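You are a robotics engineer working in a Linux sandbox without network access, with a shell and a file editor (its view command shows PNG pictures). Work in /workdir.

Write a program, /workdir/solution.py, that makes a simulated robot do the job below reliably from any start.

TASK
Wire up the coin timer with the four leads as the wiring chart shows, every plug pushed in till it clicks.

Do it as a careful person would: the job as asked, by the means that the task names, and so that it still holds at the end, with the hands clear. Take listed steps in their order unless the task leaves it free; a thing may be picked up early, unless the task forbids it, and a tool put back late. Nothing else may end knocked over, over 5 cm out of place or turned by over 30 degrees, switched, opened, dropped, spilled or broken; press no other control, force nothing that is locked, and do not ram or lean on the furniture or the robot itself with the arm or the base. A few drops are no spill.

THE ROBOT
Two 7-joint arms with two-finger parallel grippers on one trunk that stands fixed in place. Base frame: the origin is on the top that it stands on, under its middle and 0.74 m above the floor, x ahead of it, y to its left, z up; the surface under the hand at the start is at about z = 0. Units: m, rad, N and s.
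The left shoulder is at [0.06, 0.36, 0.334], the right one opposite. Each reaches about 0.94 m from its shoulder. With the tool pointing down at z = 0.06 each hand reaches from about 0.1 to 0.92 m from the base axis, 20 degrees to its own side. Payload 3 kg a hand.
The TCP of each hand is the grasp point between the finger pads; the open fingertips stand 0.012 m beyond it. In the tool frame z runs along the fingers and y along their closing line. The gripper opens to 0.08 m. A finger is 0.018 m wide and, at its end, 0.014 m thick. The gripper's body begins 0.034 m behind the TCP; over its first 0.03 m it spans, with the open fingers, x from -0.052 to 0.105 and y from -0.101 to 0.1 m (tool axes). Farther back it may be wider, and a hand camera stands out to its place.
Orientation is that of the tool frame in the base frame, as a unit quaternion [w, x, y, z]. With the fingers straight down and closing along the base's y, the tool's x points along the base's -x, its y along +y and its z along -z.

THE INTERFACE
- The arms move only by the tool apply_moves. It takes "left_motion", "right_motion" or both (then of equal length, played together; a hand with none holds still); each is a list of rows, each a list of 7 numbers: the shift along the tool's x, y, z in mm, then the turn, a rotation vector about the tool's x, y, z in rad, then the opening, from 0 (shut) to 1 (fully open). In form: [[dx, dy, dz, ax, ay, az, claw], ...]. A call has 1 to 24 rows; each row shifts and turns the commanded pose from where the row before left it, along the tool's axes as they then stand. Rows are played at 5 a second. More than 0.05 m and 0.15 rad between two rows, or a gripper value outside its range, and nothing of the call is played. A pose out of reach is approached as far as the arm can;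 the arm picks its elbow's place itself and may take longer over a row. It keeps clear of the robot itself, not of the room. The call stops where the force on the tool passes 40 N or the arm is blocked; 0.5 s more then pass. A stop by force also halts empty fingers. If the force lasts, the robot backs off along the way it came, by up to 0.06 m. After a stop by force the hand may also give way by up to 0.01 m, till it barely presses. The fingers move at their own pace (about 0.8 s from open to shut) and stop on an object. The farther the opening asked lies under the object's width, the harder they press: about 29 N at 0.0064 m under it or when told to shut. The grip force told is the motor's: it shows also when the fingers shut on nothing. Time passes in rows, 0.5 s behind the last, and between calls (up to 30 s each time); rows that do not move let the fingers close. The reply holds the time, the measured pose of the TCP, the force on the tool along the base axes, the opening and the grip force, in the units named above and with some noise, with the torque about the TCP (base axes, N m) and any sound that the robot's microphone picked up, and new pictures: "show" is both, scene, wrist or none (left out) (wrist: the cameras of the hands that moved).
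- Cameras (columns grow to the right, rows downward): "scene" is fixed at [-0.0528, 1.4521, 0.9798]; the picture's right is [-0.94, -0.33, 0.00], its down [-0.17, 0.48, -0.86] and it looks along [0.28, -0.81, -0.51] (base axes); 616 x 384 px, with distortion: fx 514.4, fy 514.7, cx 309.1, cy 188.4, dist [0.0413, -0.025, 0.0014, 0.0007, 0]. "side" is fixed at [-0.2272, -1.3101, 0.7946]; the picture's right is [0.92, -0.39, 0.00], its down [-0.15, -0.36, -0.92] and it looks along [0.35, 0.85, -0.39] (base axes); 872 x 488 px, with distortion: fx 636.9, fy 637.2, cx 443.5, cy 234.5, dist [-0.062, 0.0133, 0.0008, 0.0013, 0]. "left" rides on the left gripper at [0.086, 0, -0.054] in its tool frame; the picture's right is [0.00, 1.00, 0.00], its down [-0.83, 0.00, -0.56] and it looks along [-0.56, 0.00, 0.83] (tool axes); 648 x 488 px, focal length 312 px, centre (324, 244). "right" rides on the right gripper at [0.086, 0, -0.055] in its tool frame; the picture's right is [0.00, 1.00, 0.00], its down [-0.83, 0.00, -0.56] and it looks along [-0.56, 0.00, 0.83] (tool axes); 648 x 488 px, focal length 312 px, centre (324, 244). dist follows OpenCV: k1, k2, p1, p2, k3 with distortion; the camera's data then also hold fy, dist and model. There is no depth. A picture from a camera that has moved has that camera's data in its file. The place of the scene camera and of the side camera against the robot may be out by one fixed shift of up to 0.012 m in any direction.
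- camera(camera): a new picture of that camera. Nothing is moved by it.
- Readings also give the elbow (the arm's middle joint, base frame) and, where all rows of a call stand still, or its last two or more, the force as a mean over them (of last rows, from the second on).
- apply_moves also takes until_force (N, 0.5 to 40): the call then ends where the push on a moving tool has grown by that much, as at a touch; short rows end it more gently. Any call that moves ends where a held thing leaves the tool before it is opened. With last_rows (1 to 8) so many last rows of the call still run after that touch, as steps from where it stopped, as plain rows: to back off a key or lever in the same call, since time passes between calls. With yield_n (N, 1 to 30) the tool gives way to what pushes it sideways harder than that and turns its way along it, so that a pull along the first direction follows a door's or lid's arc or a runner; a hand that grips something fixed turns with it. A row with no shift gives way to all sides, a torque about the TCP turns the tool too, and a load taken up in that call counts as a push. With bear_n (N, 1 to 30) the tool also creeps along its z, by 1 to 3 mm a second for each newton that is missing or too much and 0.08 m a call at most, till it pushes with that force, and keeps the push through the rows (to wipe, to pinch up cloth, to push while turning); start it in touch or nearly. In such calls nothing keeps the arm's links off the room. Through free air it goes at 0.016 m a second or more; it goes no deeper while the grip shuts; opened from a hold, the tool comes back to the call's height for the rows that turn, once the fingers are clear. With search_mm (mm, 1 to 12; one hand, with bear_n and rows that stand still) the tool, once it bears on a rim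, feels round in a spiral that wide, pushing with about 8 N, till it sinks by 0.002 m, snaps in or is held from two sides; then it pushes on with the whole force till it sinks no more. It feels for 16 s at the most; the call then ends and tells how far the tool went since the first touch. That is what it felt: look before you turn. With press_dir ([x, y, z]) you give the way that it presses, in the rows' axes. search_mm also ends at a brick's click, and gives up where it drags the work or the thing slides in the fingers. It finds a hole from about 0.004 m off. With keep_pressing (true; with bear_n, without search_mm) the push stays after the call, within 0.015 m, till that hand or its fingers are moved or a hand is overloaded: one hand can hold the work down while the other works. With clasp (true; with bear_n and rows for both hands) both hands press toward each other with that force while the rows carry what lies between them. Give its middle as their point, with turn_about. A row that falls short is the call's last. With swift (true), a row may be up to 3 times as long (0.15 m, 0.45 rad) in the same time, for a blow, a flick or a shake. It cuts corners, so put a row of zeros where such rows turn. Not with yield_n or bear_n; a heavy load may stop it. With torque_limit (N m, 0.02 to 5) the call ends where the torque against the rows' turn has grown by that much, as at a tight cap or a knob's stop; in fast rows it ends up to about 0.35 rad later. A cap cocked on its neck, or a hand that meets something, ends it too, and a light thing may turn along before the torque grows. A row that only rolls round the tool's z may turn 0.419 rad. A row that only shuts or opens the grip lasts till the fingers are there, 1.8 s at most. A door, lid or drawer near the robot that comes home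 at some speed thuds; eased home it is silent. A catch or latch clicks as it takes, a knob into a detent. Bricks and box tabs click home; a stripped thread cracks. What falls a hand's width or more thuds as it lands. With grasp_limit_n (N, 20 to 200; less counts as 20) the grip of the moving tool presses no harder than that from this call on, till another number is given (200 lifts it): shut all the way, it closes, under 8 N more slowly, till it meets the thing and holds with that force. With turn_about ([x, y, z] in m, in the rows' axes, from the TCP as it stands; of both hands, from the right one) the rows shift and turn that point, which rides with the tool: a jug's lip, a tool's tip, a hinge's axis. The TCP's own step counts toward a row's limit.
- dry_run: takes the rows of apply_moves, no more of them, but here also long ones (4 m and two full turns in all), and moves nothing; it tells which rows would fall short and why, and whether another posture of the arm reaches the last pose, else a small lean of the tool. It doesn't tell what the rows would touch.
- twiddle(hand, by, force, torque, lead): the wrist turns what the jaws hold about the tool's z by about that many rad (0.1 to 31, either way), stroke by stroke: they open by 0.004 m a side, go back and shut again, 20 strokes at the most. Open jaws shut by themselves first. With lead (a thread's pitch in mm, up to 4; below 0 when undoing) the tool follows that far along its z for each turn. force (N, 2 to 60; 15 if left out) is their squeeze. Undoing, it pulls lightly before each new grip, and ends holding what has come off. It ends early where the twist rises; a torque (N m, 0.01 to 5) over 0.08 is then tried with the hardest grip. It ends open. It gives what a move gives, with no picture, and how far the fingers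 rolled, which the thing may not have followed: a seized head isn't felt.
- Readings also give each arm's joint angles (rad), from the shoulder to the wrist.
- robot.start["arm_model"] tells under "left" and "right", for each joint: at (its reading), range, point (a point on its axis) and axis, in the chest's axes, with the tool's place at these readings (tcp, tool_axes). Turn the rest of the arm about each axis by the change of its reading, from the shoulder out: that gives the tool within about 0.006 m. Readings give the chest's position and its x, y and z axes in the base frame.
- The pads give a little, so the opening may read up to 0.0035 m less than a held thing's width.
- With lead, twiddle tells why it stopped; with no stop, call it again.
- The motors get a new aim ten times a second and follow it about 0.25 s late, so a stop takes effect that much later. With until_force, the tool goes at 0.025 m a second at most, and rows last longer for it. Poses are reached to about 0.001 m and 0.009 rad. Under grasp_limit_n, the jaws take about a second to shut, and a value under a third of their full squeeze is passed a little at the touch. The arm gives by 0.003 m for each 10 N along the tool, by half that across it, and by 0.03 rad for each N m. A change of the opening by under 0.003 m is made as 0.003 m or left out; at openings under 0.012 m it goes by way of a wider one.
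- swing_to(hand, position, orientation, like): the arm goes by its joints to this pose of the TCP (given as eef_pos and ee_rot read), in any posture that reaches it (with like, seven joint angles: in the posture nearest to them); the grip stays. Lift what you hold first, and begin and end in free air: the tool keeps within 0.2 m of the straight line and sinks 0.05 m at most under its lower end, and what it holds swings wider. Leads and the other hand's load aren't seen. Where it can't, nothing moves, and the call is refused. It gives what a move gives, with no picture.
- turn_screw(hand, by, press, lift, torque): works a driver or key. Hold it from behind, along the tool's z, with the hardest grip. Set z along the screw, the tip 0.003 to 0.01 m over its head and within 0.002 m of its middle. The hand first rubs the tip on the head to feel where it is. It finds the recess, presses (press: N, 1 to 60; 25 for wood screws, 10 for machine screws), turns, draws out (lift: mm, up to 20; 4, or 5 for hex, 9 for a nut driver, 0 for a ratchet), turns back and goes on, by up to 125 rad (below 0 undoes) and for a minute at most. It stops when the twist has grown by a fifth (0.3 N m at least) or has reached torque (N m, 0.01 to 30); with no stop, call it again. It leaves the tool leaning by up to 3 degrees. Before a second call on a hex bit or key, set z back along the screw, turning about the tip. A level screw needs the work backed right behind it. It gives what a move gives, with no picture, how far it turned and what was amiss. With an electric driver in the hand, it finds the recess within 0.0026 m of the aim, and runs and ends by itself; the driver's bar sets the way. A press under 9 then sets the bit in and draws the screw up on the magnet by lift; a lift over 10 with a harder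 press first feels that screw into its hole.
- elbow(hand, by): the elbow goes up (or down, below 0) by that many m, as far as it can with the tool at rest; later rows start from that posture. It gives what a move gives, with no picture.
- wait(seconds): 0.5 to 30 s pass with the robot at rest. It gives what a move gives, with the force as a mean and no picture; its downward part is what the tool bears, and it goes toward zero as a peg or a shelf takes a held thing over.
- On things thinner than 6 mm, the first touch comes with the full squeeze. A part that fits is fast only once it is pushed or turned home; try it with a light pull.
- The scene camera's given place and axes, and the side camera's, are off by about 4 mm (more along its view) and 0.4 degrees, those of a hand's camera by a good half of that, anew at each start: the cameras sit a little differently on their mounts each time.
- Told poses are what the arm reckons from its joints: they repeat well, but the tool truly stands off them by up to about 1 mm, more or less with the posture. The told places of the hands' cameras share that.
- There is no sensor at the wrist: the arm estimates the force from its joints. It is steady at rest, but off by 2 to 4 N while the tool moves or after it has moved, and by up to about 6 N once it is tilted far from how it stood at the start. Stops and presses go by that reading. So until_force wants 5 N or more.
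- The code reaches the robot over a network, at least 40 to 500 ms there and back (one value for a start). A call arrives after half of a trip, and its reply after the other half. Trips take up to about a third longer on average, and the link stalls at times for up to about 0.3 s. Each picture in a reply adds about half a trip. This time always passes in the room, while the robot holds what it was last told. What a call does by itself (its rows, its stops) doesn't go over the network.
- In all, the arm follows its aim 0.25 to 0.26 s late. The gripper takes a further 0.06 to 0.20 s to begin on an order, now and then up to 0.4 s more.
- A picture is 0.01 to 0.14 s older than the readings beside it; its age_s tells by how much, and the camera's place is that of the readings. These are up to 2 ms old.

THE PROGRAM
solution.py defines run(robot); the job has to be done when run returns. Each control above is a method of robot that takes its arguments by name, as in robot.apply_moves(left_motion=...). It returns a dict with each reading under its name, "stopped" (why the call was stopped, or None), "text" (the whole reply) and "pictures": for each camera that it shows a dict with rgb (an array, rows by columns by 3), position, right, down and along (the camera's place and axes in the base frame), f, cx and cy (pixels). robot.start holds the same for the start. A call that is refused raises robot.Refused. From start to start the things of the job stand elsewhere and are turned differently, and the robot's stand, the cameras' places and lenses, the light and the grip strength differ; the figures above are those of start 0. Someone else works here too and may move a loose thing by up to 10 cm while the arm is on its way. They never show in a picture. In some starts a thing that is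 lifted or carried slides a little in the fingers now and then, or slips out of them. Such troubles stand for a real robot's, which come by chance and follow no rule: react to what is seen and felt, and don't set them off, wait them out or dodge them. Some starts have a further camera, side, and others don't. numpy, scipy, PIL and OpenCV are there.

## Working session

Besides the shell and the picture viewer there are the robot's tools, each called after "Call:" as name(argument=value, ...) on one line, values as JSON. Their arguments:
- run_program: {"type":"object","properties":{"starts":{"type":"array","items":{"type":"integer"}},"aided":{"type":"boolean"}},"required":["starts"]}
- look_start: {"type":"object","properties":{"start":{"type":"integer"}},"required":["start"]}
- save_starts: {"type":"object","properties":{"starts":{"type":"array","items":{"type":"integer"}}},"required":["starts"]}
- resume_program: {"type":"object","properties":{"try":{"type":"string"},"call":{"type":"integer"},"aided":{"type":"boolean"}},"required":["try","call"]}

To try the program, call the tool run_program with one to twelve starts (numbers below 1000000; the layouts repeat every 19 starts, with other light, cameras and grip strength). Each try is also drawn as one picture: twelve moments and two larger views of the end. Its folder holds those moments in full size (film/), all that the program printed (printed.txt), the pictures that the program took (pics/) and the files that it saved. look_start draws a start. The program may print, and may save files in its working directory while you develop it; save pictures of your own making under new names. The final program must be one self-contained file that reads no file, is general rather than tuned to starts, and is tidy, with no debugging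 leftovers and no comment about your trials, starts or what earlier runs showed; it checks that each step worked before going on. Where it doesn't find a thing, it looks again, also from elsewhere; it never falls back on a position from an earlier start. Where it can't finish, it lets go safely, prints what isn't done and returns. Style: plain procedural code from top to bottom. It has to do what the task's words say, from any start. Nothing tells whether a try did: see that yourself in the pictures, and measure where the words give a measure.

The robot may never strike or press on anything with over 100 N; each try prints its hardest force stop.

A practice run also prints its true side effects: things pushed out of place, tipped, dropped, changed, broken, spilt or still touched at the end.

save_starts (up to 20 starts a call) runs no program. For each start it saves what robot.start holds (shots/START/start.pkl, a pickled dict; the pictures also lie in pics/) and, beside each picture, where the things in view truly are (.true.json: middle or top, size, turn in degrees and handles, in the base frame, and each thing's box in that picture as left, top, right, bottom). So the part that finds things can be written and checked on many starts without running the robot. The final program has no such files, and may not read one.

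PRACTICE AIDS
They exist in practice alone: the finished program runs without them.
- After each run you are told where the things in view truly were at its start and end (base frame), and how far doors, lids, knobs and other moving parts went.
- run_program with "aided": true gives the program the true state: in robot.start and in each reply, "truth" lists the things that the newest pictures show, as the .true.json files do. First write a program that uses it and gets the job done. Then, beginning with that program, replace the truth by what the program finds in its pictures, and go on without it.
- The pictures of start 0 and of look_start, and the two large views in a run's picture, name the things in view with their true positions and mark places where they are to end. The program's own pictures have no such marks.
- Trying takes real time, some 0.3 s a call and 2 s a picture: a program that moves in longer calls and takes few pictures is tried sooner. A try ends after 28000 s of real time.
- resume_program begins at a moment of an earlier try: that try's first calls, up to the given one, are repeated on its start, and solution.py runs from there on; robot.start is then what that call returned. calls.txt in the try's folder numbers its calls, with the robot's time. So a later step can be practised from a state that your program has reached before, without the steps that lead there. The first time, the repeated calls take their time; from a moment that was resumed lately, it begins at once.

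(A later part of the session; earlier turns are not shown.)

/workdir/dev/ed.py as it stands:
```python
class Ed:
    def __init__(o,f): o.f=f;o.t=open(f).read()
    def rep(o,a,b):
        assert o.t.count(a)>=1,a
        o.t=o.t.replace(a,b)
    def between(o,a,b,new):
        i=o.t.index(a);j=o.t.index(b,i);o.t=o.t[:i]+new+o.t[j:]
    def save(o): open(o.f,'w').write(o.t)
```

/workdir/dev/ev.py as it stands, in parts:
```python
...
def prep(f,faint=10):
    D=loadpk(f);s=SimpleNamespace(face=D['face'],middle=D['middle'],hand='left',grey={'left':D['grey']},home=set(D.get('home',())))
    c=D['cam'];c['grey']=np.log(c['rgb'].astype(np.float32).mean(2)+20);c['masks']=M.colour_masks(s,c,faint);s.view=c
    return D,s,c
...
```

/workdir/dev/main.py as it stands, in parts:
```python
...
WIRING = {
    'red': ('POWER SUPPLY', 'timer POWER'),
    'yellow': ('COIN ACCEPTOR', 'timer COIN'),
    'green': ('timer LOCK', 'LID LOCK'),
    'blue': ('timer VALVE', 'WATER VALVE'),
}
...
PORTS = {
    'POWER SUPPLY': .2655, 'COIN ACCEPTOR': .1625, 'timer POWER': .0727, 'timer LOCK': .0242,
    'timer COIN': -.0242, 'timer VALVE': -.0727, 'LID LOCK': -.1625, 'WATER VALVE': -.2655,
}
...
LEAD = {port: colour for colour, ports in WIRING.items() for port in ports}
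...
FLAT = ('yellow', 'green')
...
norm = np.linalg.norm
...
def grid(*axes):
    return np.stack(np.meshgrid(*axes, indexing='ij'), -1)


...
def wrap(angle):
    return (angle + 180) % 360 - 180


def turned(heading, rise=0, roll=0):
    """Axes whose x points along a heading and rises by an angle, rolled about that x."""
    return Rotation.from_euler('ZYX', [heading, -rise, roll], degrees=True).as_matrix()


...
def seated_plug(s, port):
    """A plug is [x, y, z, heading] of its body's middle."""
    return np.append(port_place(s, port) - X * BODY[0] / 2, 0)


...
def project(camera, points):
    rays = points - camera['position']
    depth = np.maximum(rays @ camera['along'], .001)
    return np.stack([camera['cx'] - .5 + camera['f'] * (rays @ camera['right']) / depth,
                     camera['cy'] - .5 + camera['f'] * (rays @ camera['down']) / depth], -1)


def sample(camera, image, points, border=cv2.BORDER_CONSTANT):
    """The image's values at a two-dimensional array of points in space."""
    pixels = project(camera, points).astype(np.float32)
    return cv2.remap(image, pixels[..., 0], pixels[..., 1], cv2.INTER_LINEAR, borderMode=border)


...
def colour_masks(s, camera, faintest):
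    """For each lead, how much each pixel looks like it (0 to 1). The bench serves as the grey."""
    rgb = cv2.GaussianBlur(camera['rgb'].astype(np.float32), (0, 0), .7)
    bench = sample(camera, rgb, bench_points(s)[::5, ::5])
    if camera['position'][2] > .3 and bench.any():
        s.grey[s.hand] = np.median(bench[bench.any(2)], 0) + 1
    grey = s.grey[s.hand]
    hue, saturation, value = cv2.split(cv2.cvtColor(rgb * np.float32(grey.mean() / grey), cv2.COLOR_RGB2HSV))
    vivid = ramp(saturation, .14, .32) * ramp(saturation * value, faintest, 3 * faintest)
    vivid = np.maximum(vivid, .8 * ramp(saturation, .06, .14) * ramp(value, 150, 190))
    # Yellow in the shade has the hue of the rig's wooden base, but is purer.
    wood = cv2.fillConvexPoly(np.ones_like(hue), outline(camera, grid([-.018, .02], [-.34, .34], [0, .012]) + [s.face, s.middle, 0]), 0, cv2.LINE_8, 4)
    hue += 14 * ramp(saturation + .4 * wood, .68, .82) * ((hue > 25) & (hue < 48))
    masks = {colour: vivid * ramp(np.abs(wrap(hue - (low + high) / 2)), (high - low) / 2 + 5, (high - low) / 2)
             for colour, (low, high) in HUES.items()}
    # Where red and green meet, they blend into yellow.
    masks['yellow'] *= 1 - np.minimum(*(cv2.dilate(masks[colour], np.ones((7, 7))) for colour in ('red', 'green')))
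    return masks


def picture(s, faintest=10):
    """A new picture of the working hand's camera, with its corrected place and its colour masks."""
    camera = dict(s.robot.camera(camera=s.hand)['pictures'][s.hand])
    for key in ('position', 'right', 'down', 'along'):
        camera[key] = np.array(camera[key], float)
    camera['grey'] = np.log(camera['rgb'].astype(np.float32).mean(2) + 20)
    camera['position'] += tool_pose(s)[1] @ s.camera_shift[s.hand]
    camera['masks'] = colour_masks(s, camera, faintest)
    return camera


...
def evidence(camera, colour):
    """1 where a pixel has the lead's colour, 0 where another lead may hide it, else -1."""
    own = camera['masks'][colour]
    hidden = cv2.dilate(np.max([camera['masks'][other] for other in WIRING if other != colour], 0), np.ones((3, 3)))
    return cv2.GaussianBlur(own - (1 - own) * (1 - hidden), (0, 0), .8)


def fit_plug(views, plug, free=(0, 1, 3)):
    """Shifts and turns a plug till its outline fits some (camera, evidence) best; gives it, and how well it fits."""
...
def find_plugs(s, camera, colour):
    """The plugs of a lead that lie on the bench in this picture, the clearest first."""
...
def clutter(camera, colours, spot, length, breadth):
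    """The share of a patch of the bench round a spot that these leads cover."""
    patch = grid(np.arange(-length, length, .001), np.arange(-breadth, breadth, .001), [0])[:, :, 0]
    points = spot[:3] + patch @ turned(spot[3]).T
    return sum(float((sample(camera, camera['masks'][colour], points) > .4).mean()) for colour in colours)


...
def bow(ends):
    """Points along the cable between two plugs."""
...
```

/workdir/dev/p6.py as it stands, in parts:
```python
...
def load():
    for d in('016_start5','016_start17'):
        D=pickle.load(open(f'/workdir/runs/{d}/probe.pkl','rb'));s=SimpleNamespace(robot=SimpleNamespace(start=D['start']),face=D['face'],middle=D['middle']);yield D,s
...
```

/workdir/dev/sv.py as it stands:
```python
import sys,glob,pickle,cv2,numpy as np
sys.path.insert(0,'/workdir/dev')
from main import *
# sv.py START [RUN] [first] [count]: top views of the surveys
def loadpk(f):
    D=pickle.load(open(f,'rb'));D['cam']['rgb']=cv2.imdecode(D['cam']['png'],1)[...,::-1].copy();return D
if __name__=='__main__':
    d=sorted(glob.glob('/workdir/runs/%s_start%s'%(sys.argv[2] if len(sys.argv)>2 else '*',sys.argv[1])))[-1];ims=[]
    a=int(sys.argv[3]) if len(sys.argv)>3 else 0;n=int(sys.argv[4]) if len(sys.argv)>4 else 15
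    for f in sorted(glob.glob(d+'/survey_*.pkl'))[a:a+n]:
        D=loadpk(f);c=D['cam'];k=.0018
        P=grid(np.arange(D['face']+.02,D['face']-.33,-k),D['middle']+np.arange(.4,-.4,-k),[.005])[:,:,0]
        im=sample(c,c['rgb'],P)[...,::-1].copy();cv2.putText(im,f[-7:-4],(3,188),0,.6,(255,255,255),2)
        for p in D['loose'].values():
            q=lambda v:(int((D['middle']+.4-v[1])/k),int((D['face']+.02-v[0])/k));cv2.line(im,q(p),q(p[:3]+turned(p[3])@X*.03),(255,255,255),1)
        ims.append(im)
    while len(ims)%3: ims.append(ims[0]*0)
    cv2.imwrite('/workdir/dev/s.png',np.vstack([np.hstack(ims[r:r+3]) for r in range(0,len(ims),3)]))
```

View /workdir/dev/s.png

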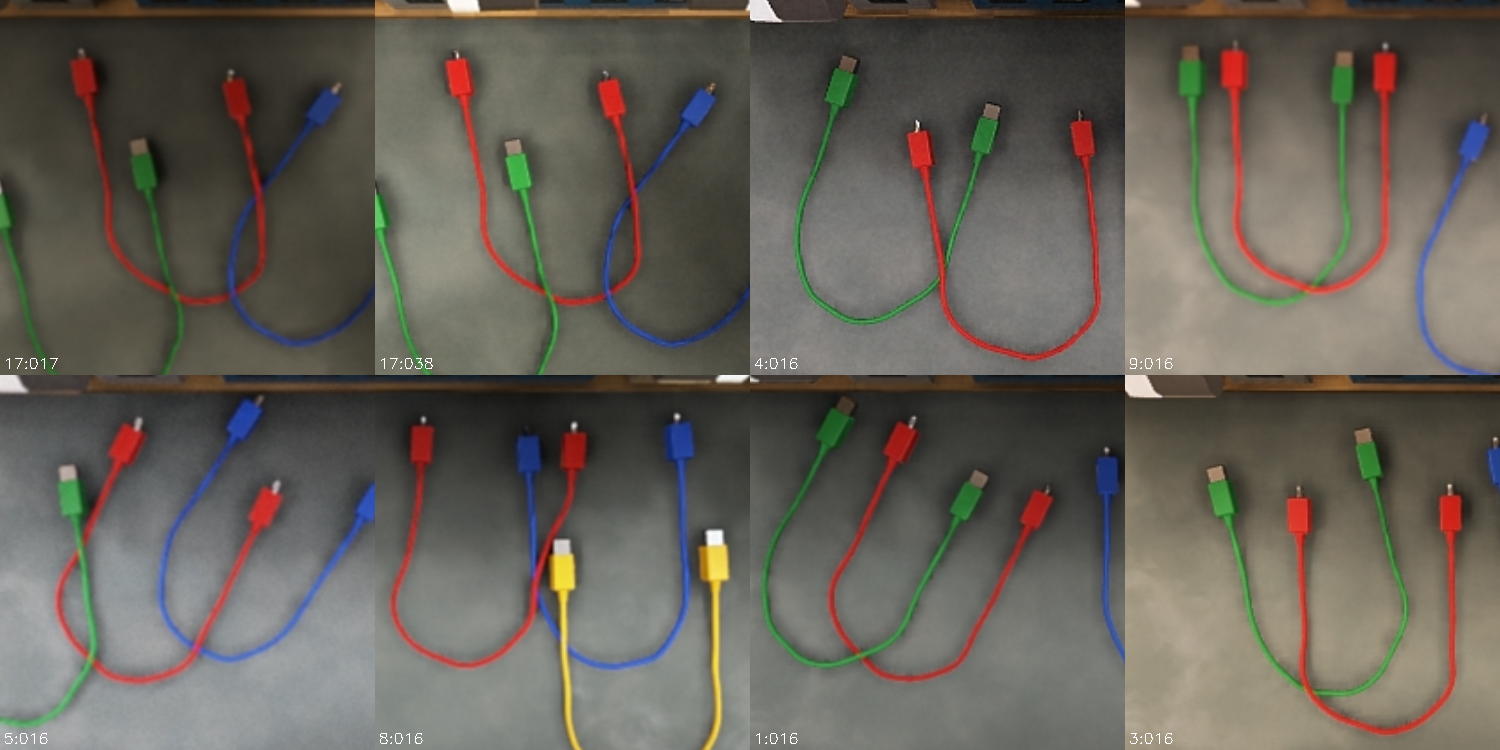

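```bash
cd /workdir/dev && cat ev.py; cat > ev2.py <<'E'
from sv import *
import main as M
def truth(D):
    T=D['truth'];T=T['things'] if isinstance(T,dict) else T;o=[]
    for t in T:
        if 'plug' in t['name']:
            c=t['name'].split()[0];h=t['yaw']+90;o.append((c,np.append(np.array(t['centre'])+turned(h)@X*(-.003 if c in FLAT else -.0014),wrap(h)),t['tilt']))
    return o
if __name__=='__main__':
  n=0
  for f in sorted(glob.glob('/workdir/runs/%s_start*/survey_*.pkl'%sys.argv[1])):
    D=pickle.load(open(f,'rb'));T=truth(D);n+=1;bad=[]
    for p,v in D['loose'].items():
        t=[t for t in T if t[0]==LEAD[p]]
        if not t: continue
        t=min(t,key=lambda t:norm(t[1][:2]-v[:2]))
        e=norm(t[1][:2]-v[:2]);a=abs(wrap(2*(t[1][3]-v[3])))/2
        if e>.012 or a>20: bad.append((p,round(e*1000),round(a),t[2]))
    miss=[p for p in PORTS if p not in D['loose'] and p not in D['filled']]
    if bad or miss: print(f[14:],bad,miss)
  print(n)
E
python ev2.py 022 | cut -c1-150 | awk '{k=$2$3$4$5; if(k!=l) print; l=k}'; python - <<'E'
from sv import *
S=pickle.load(open(sorted(glob.glob('/workdir/runs/022_start4/state_*.pkl'))[-1],'rb'))['s'];s=SimpleNamespace(**S)
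for c in WIRING:
    ends=np.array([seated_plug(s,p) for p in WIRING[c]]);B=bow(ends);C=s.cables[c];m=ends[:,1].mean()
    print(c,'bow',[(round((s.face-x)*1e3),round((y-m)*1e3)) for x,y in B[:24:3]]);print('  seen',[(round(b*1e3),round(float(np.median(np.abs(C[np.abs(s.face-C[:,0]-b)<.004,1]-m)))*1e3)) for b in np.arange(.03,.18,.018) if (np.abs(s.face-C[:,0]-b)<.004).any()])
E
```

```text
import sys,glob,pickle,cv2,numpy as np,time
sys.path.insert(0,'/workdir/dev')
import main as M
from main import *
from sv import loadpk
def prep(f,faint=10):
    D=loadpk(f);s=SimpleNamespace(face=D['face'],middle=D['middle'],hand='left',grey={'left':D['grey']},home=set(D.get('home',())))
    c=D['cam'];c['grey']=np.log(c['rgb'].astype(np.float32).mean(2)+20);c['masks']=M.colour_masks(s,c,faint);s.view=c
    return D,s,c
def truth(D):
    T=D['truth'];T=T['things'] if isinstance(T,dict) else T;o=[]
    for t in T:
        if 'plug' in t['name']:
            c=t['name'].split()[0];h=t['yaw']+90;g=np.append(np.array(t['centre'])+turned(h)@X*(-.003 if c in FLAT else -.0014),wrap(h))
            o.append((c,g,t['tilt'],t))
    return o
if __name__=='__main__':
    D,s,c=prep(sorted(glob.glob('/workdir/runs/015_start1/survey_*.pkl'))[6])
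    for t in truth(D)[:8]: print(t[3])
    print([t['name'] for t in (D['truth']['things'] if isinstance(D['truth'],dict) else D['truth'])])
022_start0/survey_437.pkl [('timer LOCK', 3, 52, 76)] []
022_start1/survey_497.pkl [('COIN ACCEPTOR', 3, 89, 80)] []
022_start10/survey_454.pkl [('timer COIN', 4, 37, 74)] []
022_start12/survey_112.pkl [('timer POWER', 61, 5, 90)] []
022_start12/survey_122.pkl [('timer POWER', 59, 5, 90)] []
022_start17/survey_468.pkl [] ['LID LOCK']
022_start2/survey_065.pkl [('timer VALVE', 94, 17, 90)] []
022_start2/survey_236.pkl [] ['timer VALVE']
022_start2/survey_280.pkl [('timer VALVE', 2, 32, 66), ('WATER VALVE', 7, 43, 47)] []
022_start2/survey_293.pkl [('timer VALVE', 1, 32, 66), ('WATER VALVE', 6, 42, 47)] []
022_start2/survey_301.pkl [('timer VALVE', 1, 34, 66), ('WATER VALVE', 6, 44, 47)] []
022_start2/survey_307.pkl [('timer VALVE', 1, 33, 66), ('WATER VALVE', 5, 44, 47)] []
022_start2/survey_313.pkl [('timer VALVE', 2, 31, 66), ('WATER VALVE', 5, 44, 47)] []
022_start2/survey_320.pkl [('timer VALVE', 2, 34, 66), ('WATER VALVE', 6, 42, 47)] []
022_start2/survey_327.pkl [('timer VALVE', 1, 34, 66), ('WATER VALVE', 6, 44, 47)] []
022_start2/survey_333.pkl [('timer VALVE', 2, 31, 66), ('WATER VALVE', 6, 44, 47)] []
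022_start2/survey_339.pkl [('timer VALVE', 1, 32, 66), ('WATER VALVE', 6, 44, 47)] []
022_start2/survey_345.pkl [('timer VALVE', 1, 34, 66), ('WATER VALVE', 6, 44, 47)] []
022_start2/survey_351.pkl [('timer VALVE', 2, 32, 66), ('WATER VALVE', 6, 44, 47)] []
022_start3/survey_382.pkl [('COIN ACCEPTOR', 4, 89, 81)] []
022_start5/survey_072.pkl [('timer COIN', 13, 0, 90)] []
022_start7/survey_080.pkl [('timer VALVE', 25, 15, 90)] []
022_start7/survey_406.pkl [('COIN ACCEPTOR', 5, 90, 82)] []
022_start7/survey_460.pkl [('COIN ACCEPTOR', 5, 89, 79)] []
022_start7/survey_478.pkl [('COIN ACCEPTOR', 4, 88, 79)] []
306
red bow [(14, 96), (52, 94), (85, 88), (113, 78), (136, 65), (153, 50), (165, 33), (172, 15)]
  seen [(30, 97), (48, 96), (66, 97), (84, 90), (102, 83), (120, 78), (138, 67), (156, 27)]
yellow bow [(14, 93), (55, 91), (90, 85), (119, 75), (143, 63), (162, 48), (175, 32), (182, 15)]
  seen [(30, 93), (48, 93), (66, 90), (84, 84), (102, 69), (120, 63), (138, 45), (156, 18)]
green bow [(14, 93), (55, 91), (90, 85), (119, 75), (143, 63), (162, 48), (175, 32), (182, 15)]
  seen [(30, 93), (48, 93), (66, 90), (84, 87), (102, 81), (120, 75), (138, 63), (156, 36)]
blue bow [(14, 96), (52, 94), (85, 88), (113, 78), (136, 65), (153, 50), (165, 33), (172, 15)]
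  seen [(30, 101), (48, 97), (66, 99), (84, 93), (102, 87), (120, 86), (138, 68), (156, 36), (174, 571)]
```

```bash
cd /workdir/dev && cat > sv4.py <<'E'
from sv import *
# sv4.py RUN START:CALL:PORTINDEX ... zoom round a plug
ims=[]
for a in sys.argv[2:]:
    k,n,i=map(int,a.split(':'))
    D=loadpk('/workdir/runs/%s_start%d/survey_%03d.pkl'%(sys.argv[1],k,n));c=D['cam'];kk=.0006;p=D['loose'].get(list(LEAD)[i],np.array([D['face']-.07,D['middle']+PORTS[list(LEAD)[i]],0,0]))
    P=grid(p[0]+np.arange(.11,-.07,-kk),p[1]+np.arange(.09,-.09,-kk),[.005])[:,:,0]
    im=sample(c,c['rgb'],P)[...,::-1].copy();cv2.putText(im,a,(3,292),0,.5,(255,255,255),1)
    q=lambda v:(int((p[1]+.09-v[1])/kk),int((p[0]+.11-v[0])/kk));cv2.line(im,q(p),q(p[:3]+turned(p[3])@X*.03),(255,255,255),1);ims.append(im[:300,:300])
while len(ims)%5: ims.append(ims[0]*0)
cv2.imwrite('s.png',np.vstack([np.hstack(ims[r:r+5]) for r in range(0,len(ims),5)]))
E
python sv4.py 022 1:497:2 3:382:2 7:406:2 0:437:4 12:112:1 2:65:6 7:80:6 17:468:5 2:236:6 2:280:7
```

```text
(no output)
```

View /workdir/dev/s.png

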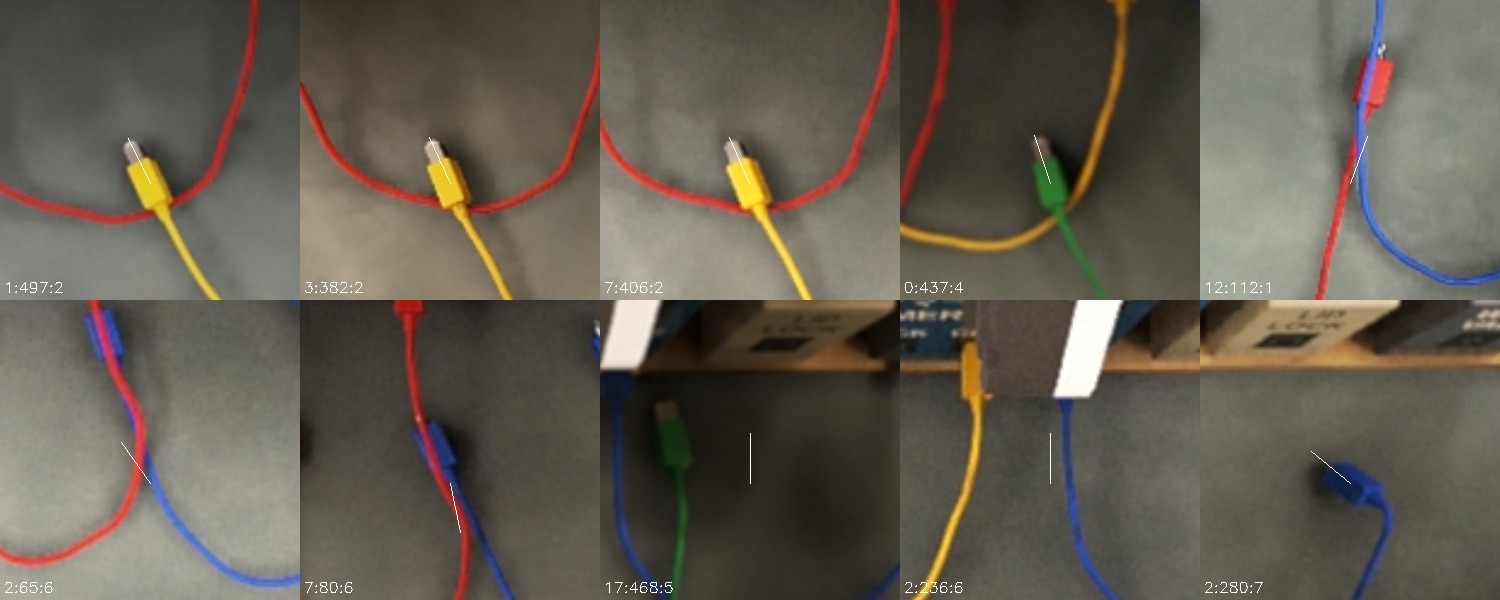

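```bash
cd /workdir/dev && cat > d1.py <<'E'
from ev import *
ims=[]
for k,n,col in ((12,112,'red'),(2,65,'blue'),(7,80,'blue'),(17,468,'green')):
    D,s,c=prep('/workdir/runs/022_start%d/survey_%03d.pkl'%(k,n));s.filled=D['filled']
    im=evidence(c,col);P=find_plugs(s,c,col)
    print(k,'found',[(np.round([(s.face-p[0])*1e3,(p[1]-s.middle)*1e3,p[3]]),round(fit_plug([(c,im)],p)[1],2)) for p in P])
    for t in truth(D):
        if t[0]==col and t[1][2]<.02:
            p,q=fit_plug([(c,im)],t[1]);print('   true',np.round([(s.face-p[0])*1e3,(p[1]-s.middle)*1e3,p[3]]),round(q,2),round(clutter(c,[col],p,.03,.03),2))
            u,v=project(c,p[:3]).astype(int);sl=np.s_[max(v-25,0):v+25,u-25:u+25]
            ims.append(np.hstack([cv2.resize(c['rgb'][sl][...,::-1],(200,200),interpolation=0),cv2.resize(np.repeat(((im[sl]+1)*127).astype(np.uint8)[...,None],3,2),(200,200),interpolation=0)]))
            print('   rgb',c['rgb'][v,u],'grey',D['grey'])
while len(ims)%4: ims.append(ims[0]*0)
cv2.imwrite('s.png',np.vstack([np.hstack(ims[r:r+4]) for r in range(0,len(ims),4)]))
E
OMP_NUM_THREADS=1 python d1.py
```

```text
12 found [(array([ 72.,  42., -12.]), np.float64(1.2)), (array([158., -63., -20.]), np.float64(0.3))]
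   true [ 72.  42. -12.] 1.19 0.23
   rgb [236  51  42] grey [131.43538 136.51492 129.10312]
   true [ 97. -76. -15.] 0.23 0.14
   rgb [222  85  93] grey [131.43538 136.51492 129.10312]
2 found [(array([ 59., -52.,  18.]), np.float64(1.11)), (array([183.,  37.,  35.]), np.float64(0.22))]
   true [94. 64. 16.] -0.07 0.09
   rgb [177  54 107] grey [127.04764  126.120575 118.89574 ]
   true [ 60. -52.  18.] 1.11 0.23
   rgb [ 38  73 152] grey [127.04764  126.120575 118.89574 ]
7 found [(array([ 44., -47.,  27.]), np.float64(1.1)), (array([ 121.,   50., -168.]), np.float64(0.3))]
   true [101.  58.  27.] 0.16 0.11
   rgb [64 41 96] grey [105.61557  101.524345  90.12265 ]
   true [ 44. -47.  27.] 1.09 0.23
   rgb [ 36  69 152] grey [105.61557  101.524345  90.12265 ]
17 found []
   true [  48. -114.   10.] 0.07 0.14
   rgb [17 44 13] grey [96.408295 93.07619  83.712814]
```

View /workdir/dev/s.png

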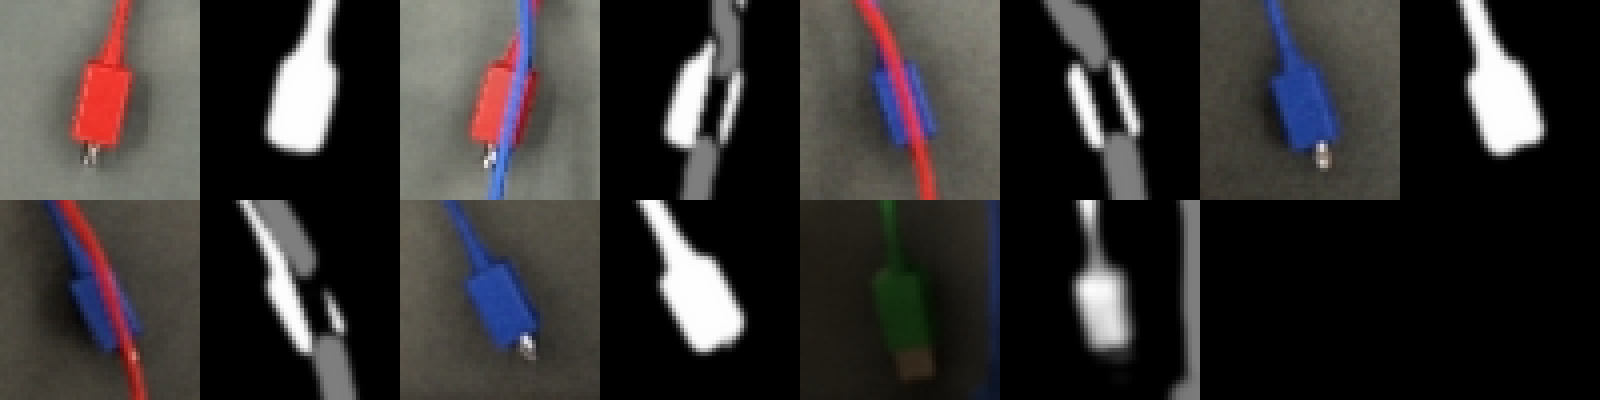

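```bash
cd /workdir/dev && cp main.py main_v6b.py && python - <<'E'
from ed import Ed
e=Ed('main.py')
# ---- seeing
e.rep('''"""For each lead, how much each pixel looks like it (0 to 1). The bench serves as the grey."""''','''"""How much (0 to 1) each pixel looks like each lead, and how vivid it is at all. The bench serves as the grey."""''')
e.rep("""np.ones((7, 7))) for colour in ('red', 'green')))
    return masks
""","""np.ones((7, 7))) for colour in ('red', 'green')))
    return masks, vivid * (wood > 0)
""")
e.rep("def picture(s, faintest=10):","def picture(s, faintest=7):")
e.rep("camera['masks'] = colour_masks(s, camera, faintest)","camera['masks'], camera['vivid'] = colour_masks(s, camera, faintest)")
e.rep("""    hidden = cv2.dilate(np.max([camera['masks'][other] for other in WIRING if other != colour], 0), np.ones((3, 3)))
""","""    hidden = cv2.dilate((camera['vivid'] - own).clip(0), np.ones((3, 3)))
""")
e.save()
e=Ed('ev.py');e.rep("def prep(f,faint=10):","def prep(f,faint=7):");e.rep("c['masks']=M.colour_masks","c['masks'],c['vivid']=M.colour_masks");e.save()
E
cat > ev3.py <<'E'
from ev import *
# ev3.py RUN PART: finds the plugs anew in every survey that differs from the one before
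n=0;last=None;Q=[]
for f in sorted(glob.glob('/workdir/runs/%s_start*/survey_*.pkl'%sys.argv[1]))[int(sys.argv[2])::2]:
    D,s,c=prep(f);s.filled=D['filled'];T=[t for t in truth(D) if t[1][2]<.03]
    key=np.round([t[1][:2] for t in T],2).tolist()
    if key==last: continue
    last=key;n+=1;bad=[]
    for col in WIRING:
        P=find_plugs(s,c,col);im=evidence(c,col)
        for t in (t for t in T if t[0]==col):
            if not P: bad.append((col,'miss'));continue
            p=min(P,key=lambda p:norm(p[:2]-t[1][:2]));e=norm(p[:2]-t[1][:2]);a=abs(wrap(2*(t[1][3]-p[3])))/2
            if e>.008 or (a>12 and t[2]>86): bad.append((col,round(e*1000),round(a),t[2]))
            else: Q.append((e*1000,a if t[2]>86 else 0,fit_plug([(c,im)],p)[1]))
        if len(P)>sum(t[0]==col for t in T): bad.append((col,'extra'))
    if bad: print(f[14:],bad,flush=True)
print(n,np.percentile(Q,[1,50,95,99],axis=0).round(2).T)
E
export OMP_NUM_THREADS=1; python d1.py | grep -v rgb; (timeout 500 python ev3.py 022 0 > /tmp/a.txt 2>&1 & timeout 500 python ev3.py 022 1 > /tmp/b.txt 2>&1; wait); cat /tmp/a.txt /tmp/b.txt
```

```text
12 found [(array([ 72.,  42., -12.]), np.float64(1.2)), (array([ 97., -76., -16.]), np.float64(0.56))]
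   true [ 72.  42. -12.] 1.2 0.24
   true [ 97. -76. -15.] 0.56 0.14
2 found [(array([ 59., -52.,  18.]), np.float64(1.14)), (array([  95.,   63., -162.]), np.float64(0.4))]
   true [94. 64. 18.] 0.4 0.1
   true [ 60. -52.  18.] 1.14 0.24
7 found [(array([ 45., -48.,  27.]), np.float64(1.12)), (array([100.,  59.,  28.]), np.float64(0.61))]
   true [100.  59.  28.] 0.61 0.12
   true [ 44. -47.  27.] 1.12 0.24
17 found [(array([  47., -115.,   10.]), np.float64(0.63))]
   true [  48. -115.    9.] 0.62 0.18
125 [[0.34 2.07 4.34 7.08]
 [0.   0.96 2.04 3.54]
 [0.68 1.07 1.24 1.27]]
022_start10/survey_276.pkl [('yellow', 4, 13, 90)]
022_start10/survey_518.pkl [('yellow', 16, 4, 90)]
122 [[0.34 2.03 4.71 6.7 ]
 [0.   1.   2.66 3.04]
 [0.62 1.06 1.22 1.26]]
```

```bash
cd /workdir/dev && cat > d2.py <<'E'
from ev import *
def cr(s,camera,pats):
    bench = grid(np.arange(.08, s.face - .02, .0015), s.middle + np.arange(-.36, .34, .0015), [.003])[:, :, 0]
    tops = {colour: sample(camera, mask, bench) for colour, mask in camera['masks'].items()}
    lines = [np.outer(p, turned(heading)[:2, 0]).round().astype(int) for heading in range(0, 180, 6) for p in pats]
    gaps = {colour: np.max([np.min([np.roll(top, shift, (0, 1)) for shift in line], 0) for line in lines], 0) - top for colour, top in tops.items()}
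    return ' '.join('%s>%s:%.0f'%(u[0],l[0],v) for u, l in permutations(WIRING, 2) if (v:=(tops[u] * gaps[l].clip(0)).sum())>.7)
for k in (0,1,2,3,4,5,7,8,9,10,12,17):
    D,s,c=prep(sorted(glob.glob('/workdir/runs/022_start%d/survey_*.pkl'%k))[0])
    print(k,' | '.join(cr(s,c,p) for p in ([[-11,-8,-5,5,8,11]],[[-11,-8,-5,5,8,11],[-15,-12,-9,9,12,15]],[[-11,-8,8,11]])))
E
OMP_NUM_THREADS=1 python d2.py
```

```text
0 b>r:3 | b>r:11 | b>r:9
1 g>r:9 | g>r:10 | g>r:10
2 r>b:2 | r>b:9 | r>b:8
3 r>g:5 y>b:8 g>r:2 b>y:2 | r>g:12 y>b:19 g>r:7 b>y:6 | r>g:12 y>b:18 g>r:5 b>y:5
4 r>g:1 | r>g:10 y>b:1 g>r:1 | r>g:12 y>b:1 g>r:1
5 r>g:1 r>b:2 g>r:12 | r>g:7 r>b:5 g>r:25 | r>g:6 r>b:4 g>r:27
7 r>b:5 y>b:9 | r>b:10 y>b:12 b>y:1 | r>b:9 y>b:12 b>y:2
8 y>r:1 y>b:4 b>y:2 | r>b:4 y>r:2 y>b:13 b>y:3 | r>b:2 y>r:2 y>b:14 b>y:4
9 r>g:4 g>r:1 | r>g:9 g>r:8 | r>g:8 g>r:6
10 y>b:11 b>y:6 | r>y:2 r>b:1 y>b:16 b>y:11 | r>y:2 r>b:1 y>b:15 b>y:10
12 r>b:1 b>r:3 | r>b:4 b>r:9 | r>b:3 b>r:7
17 r>b:2 g>r:10 b>r:3 | r>b:19 g>r:14 b>r:9 | r>b:15 g>r:13 b>r:8
```

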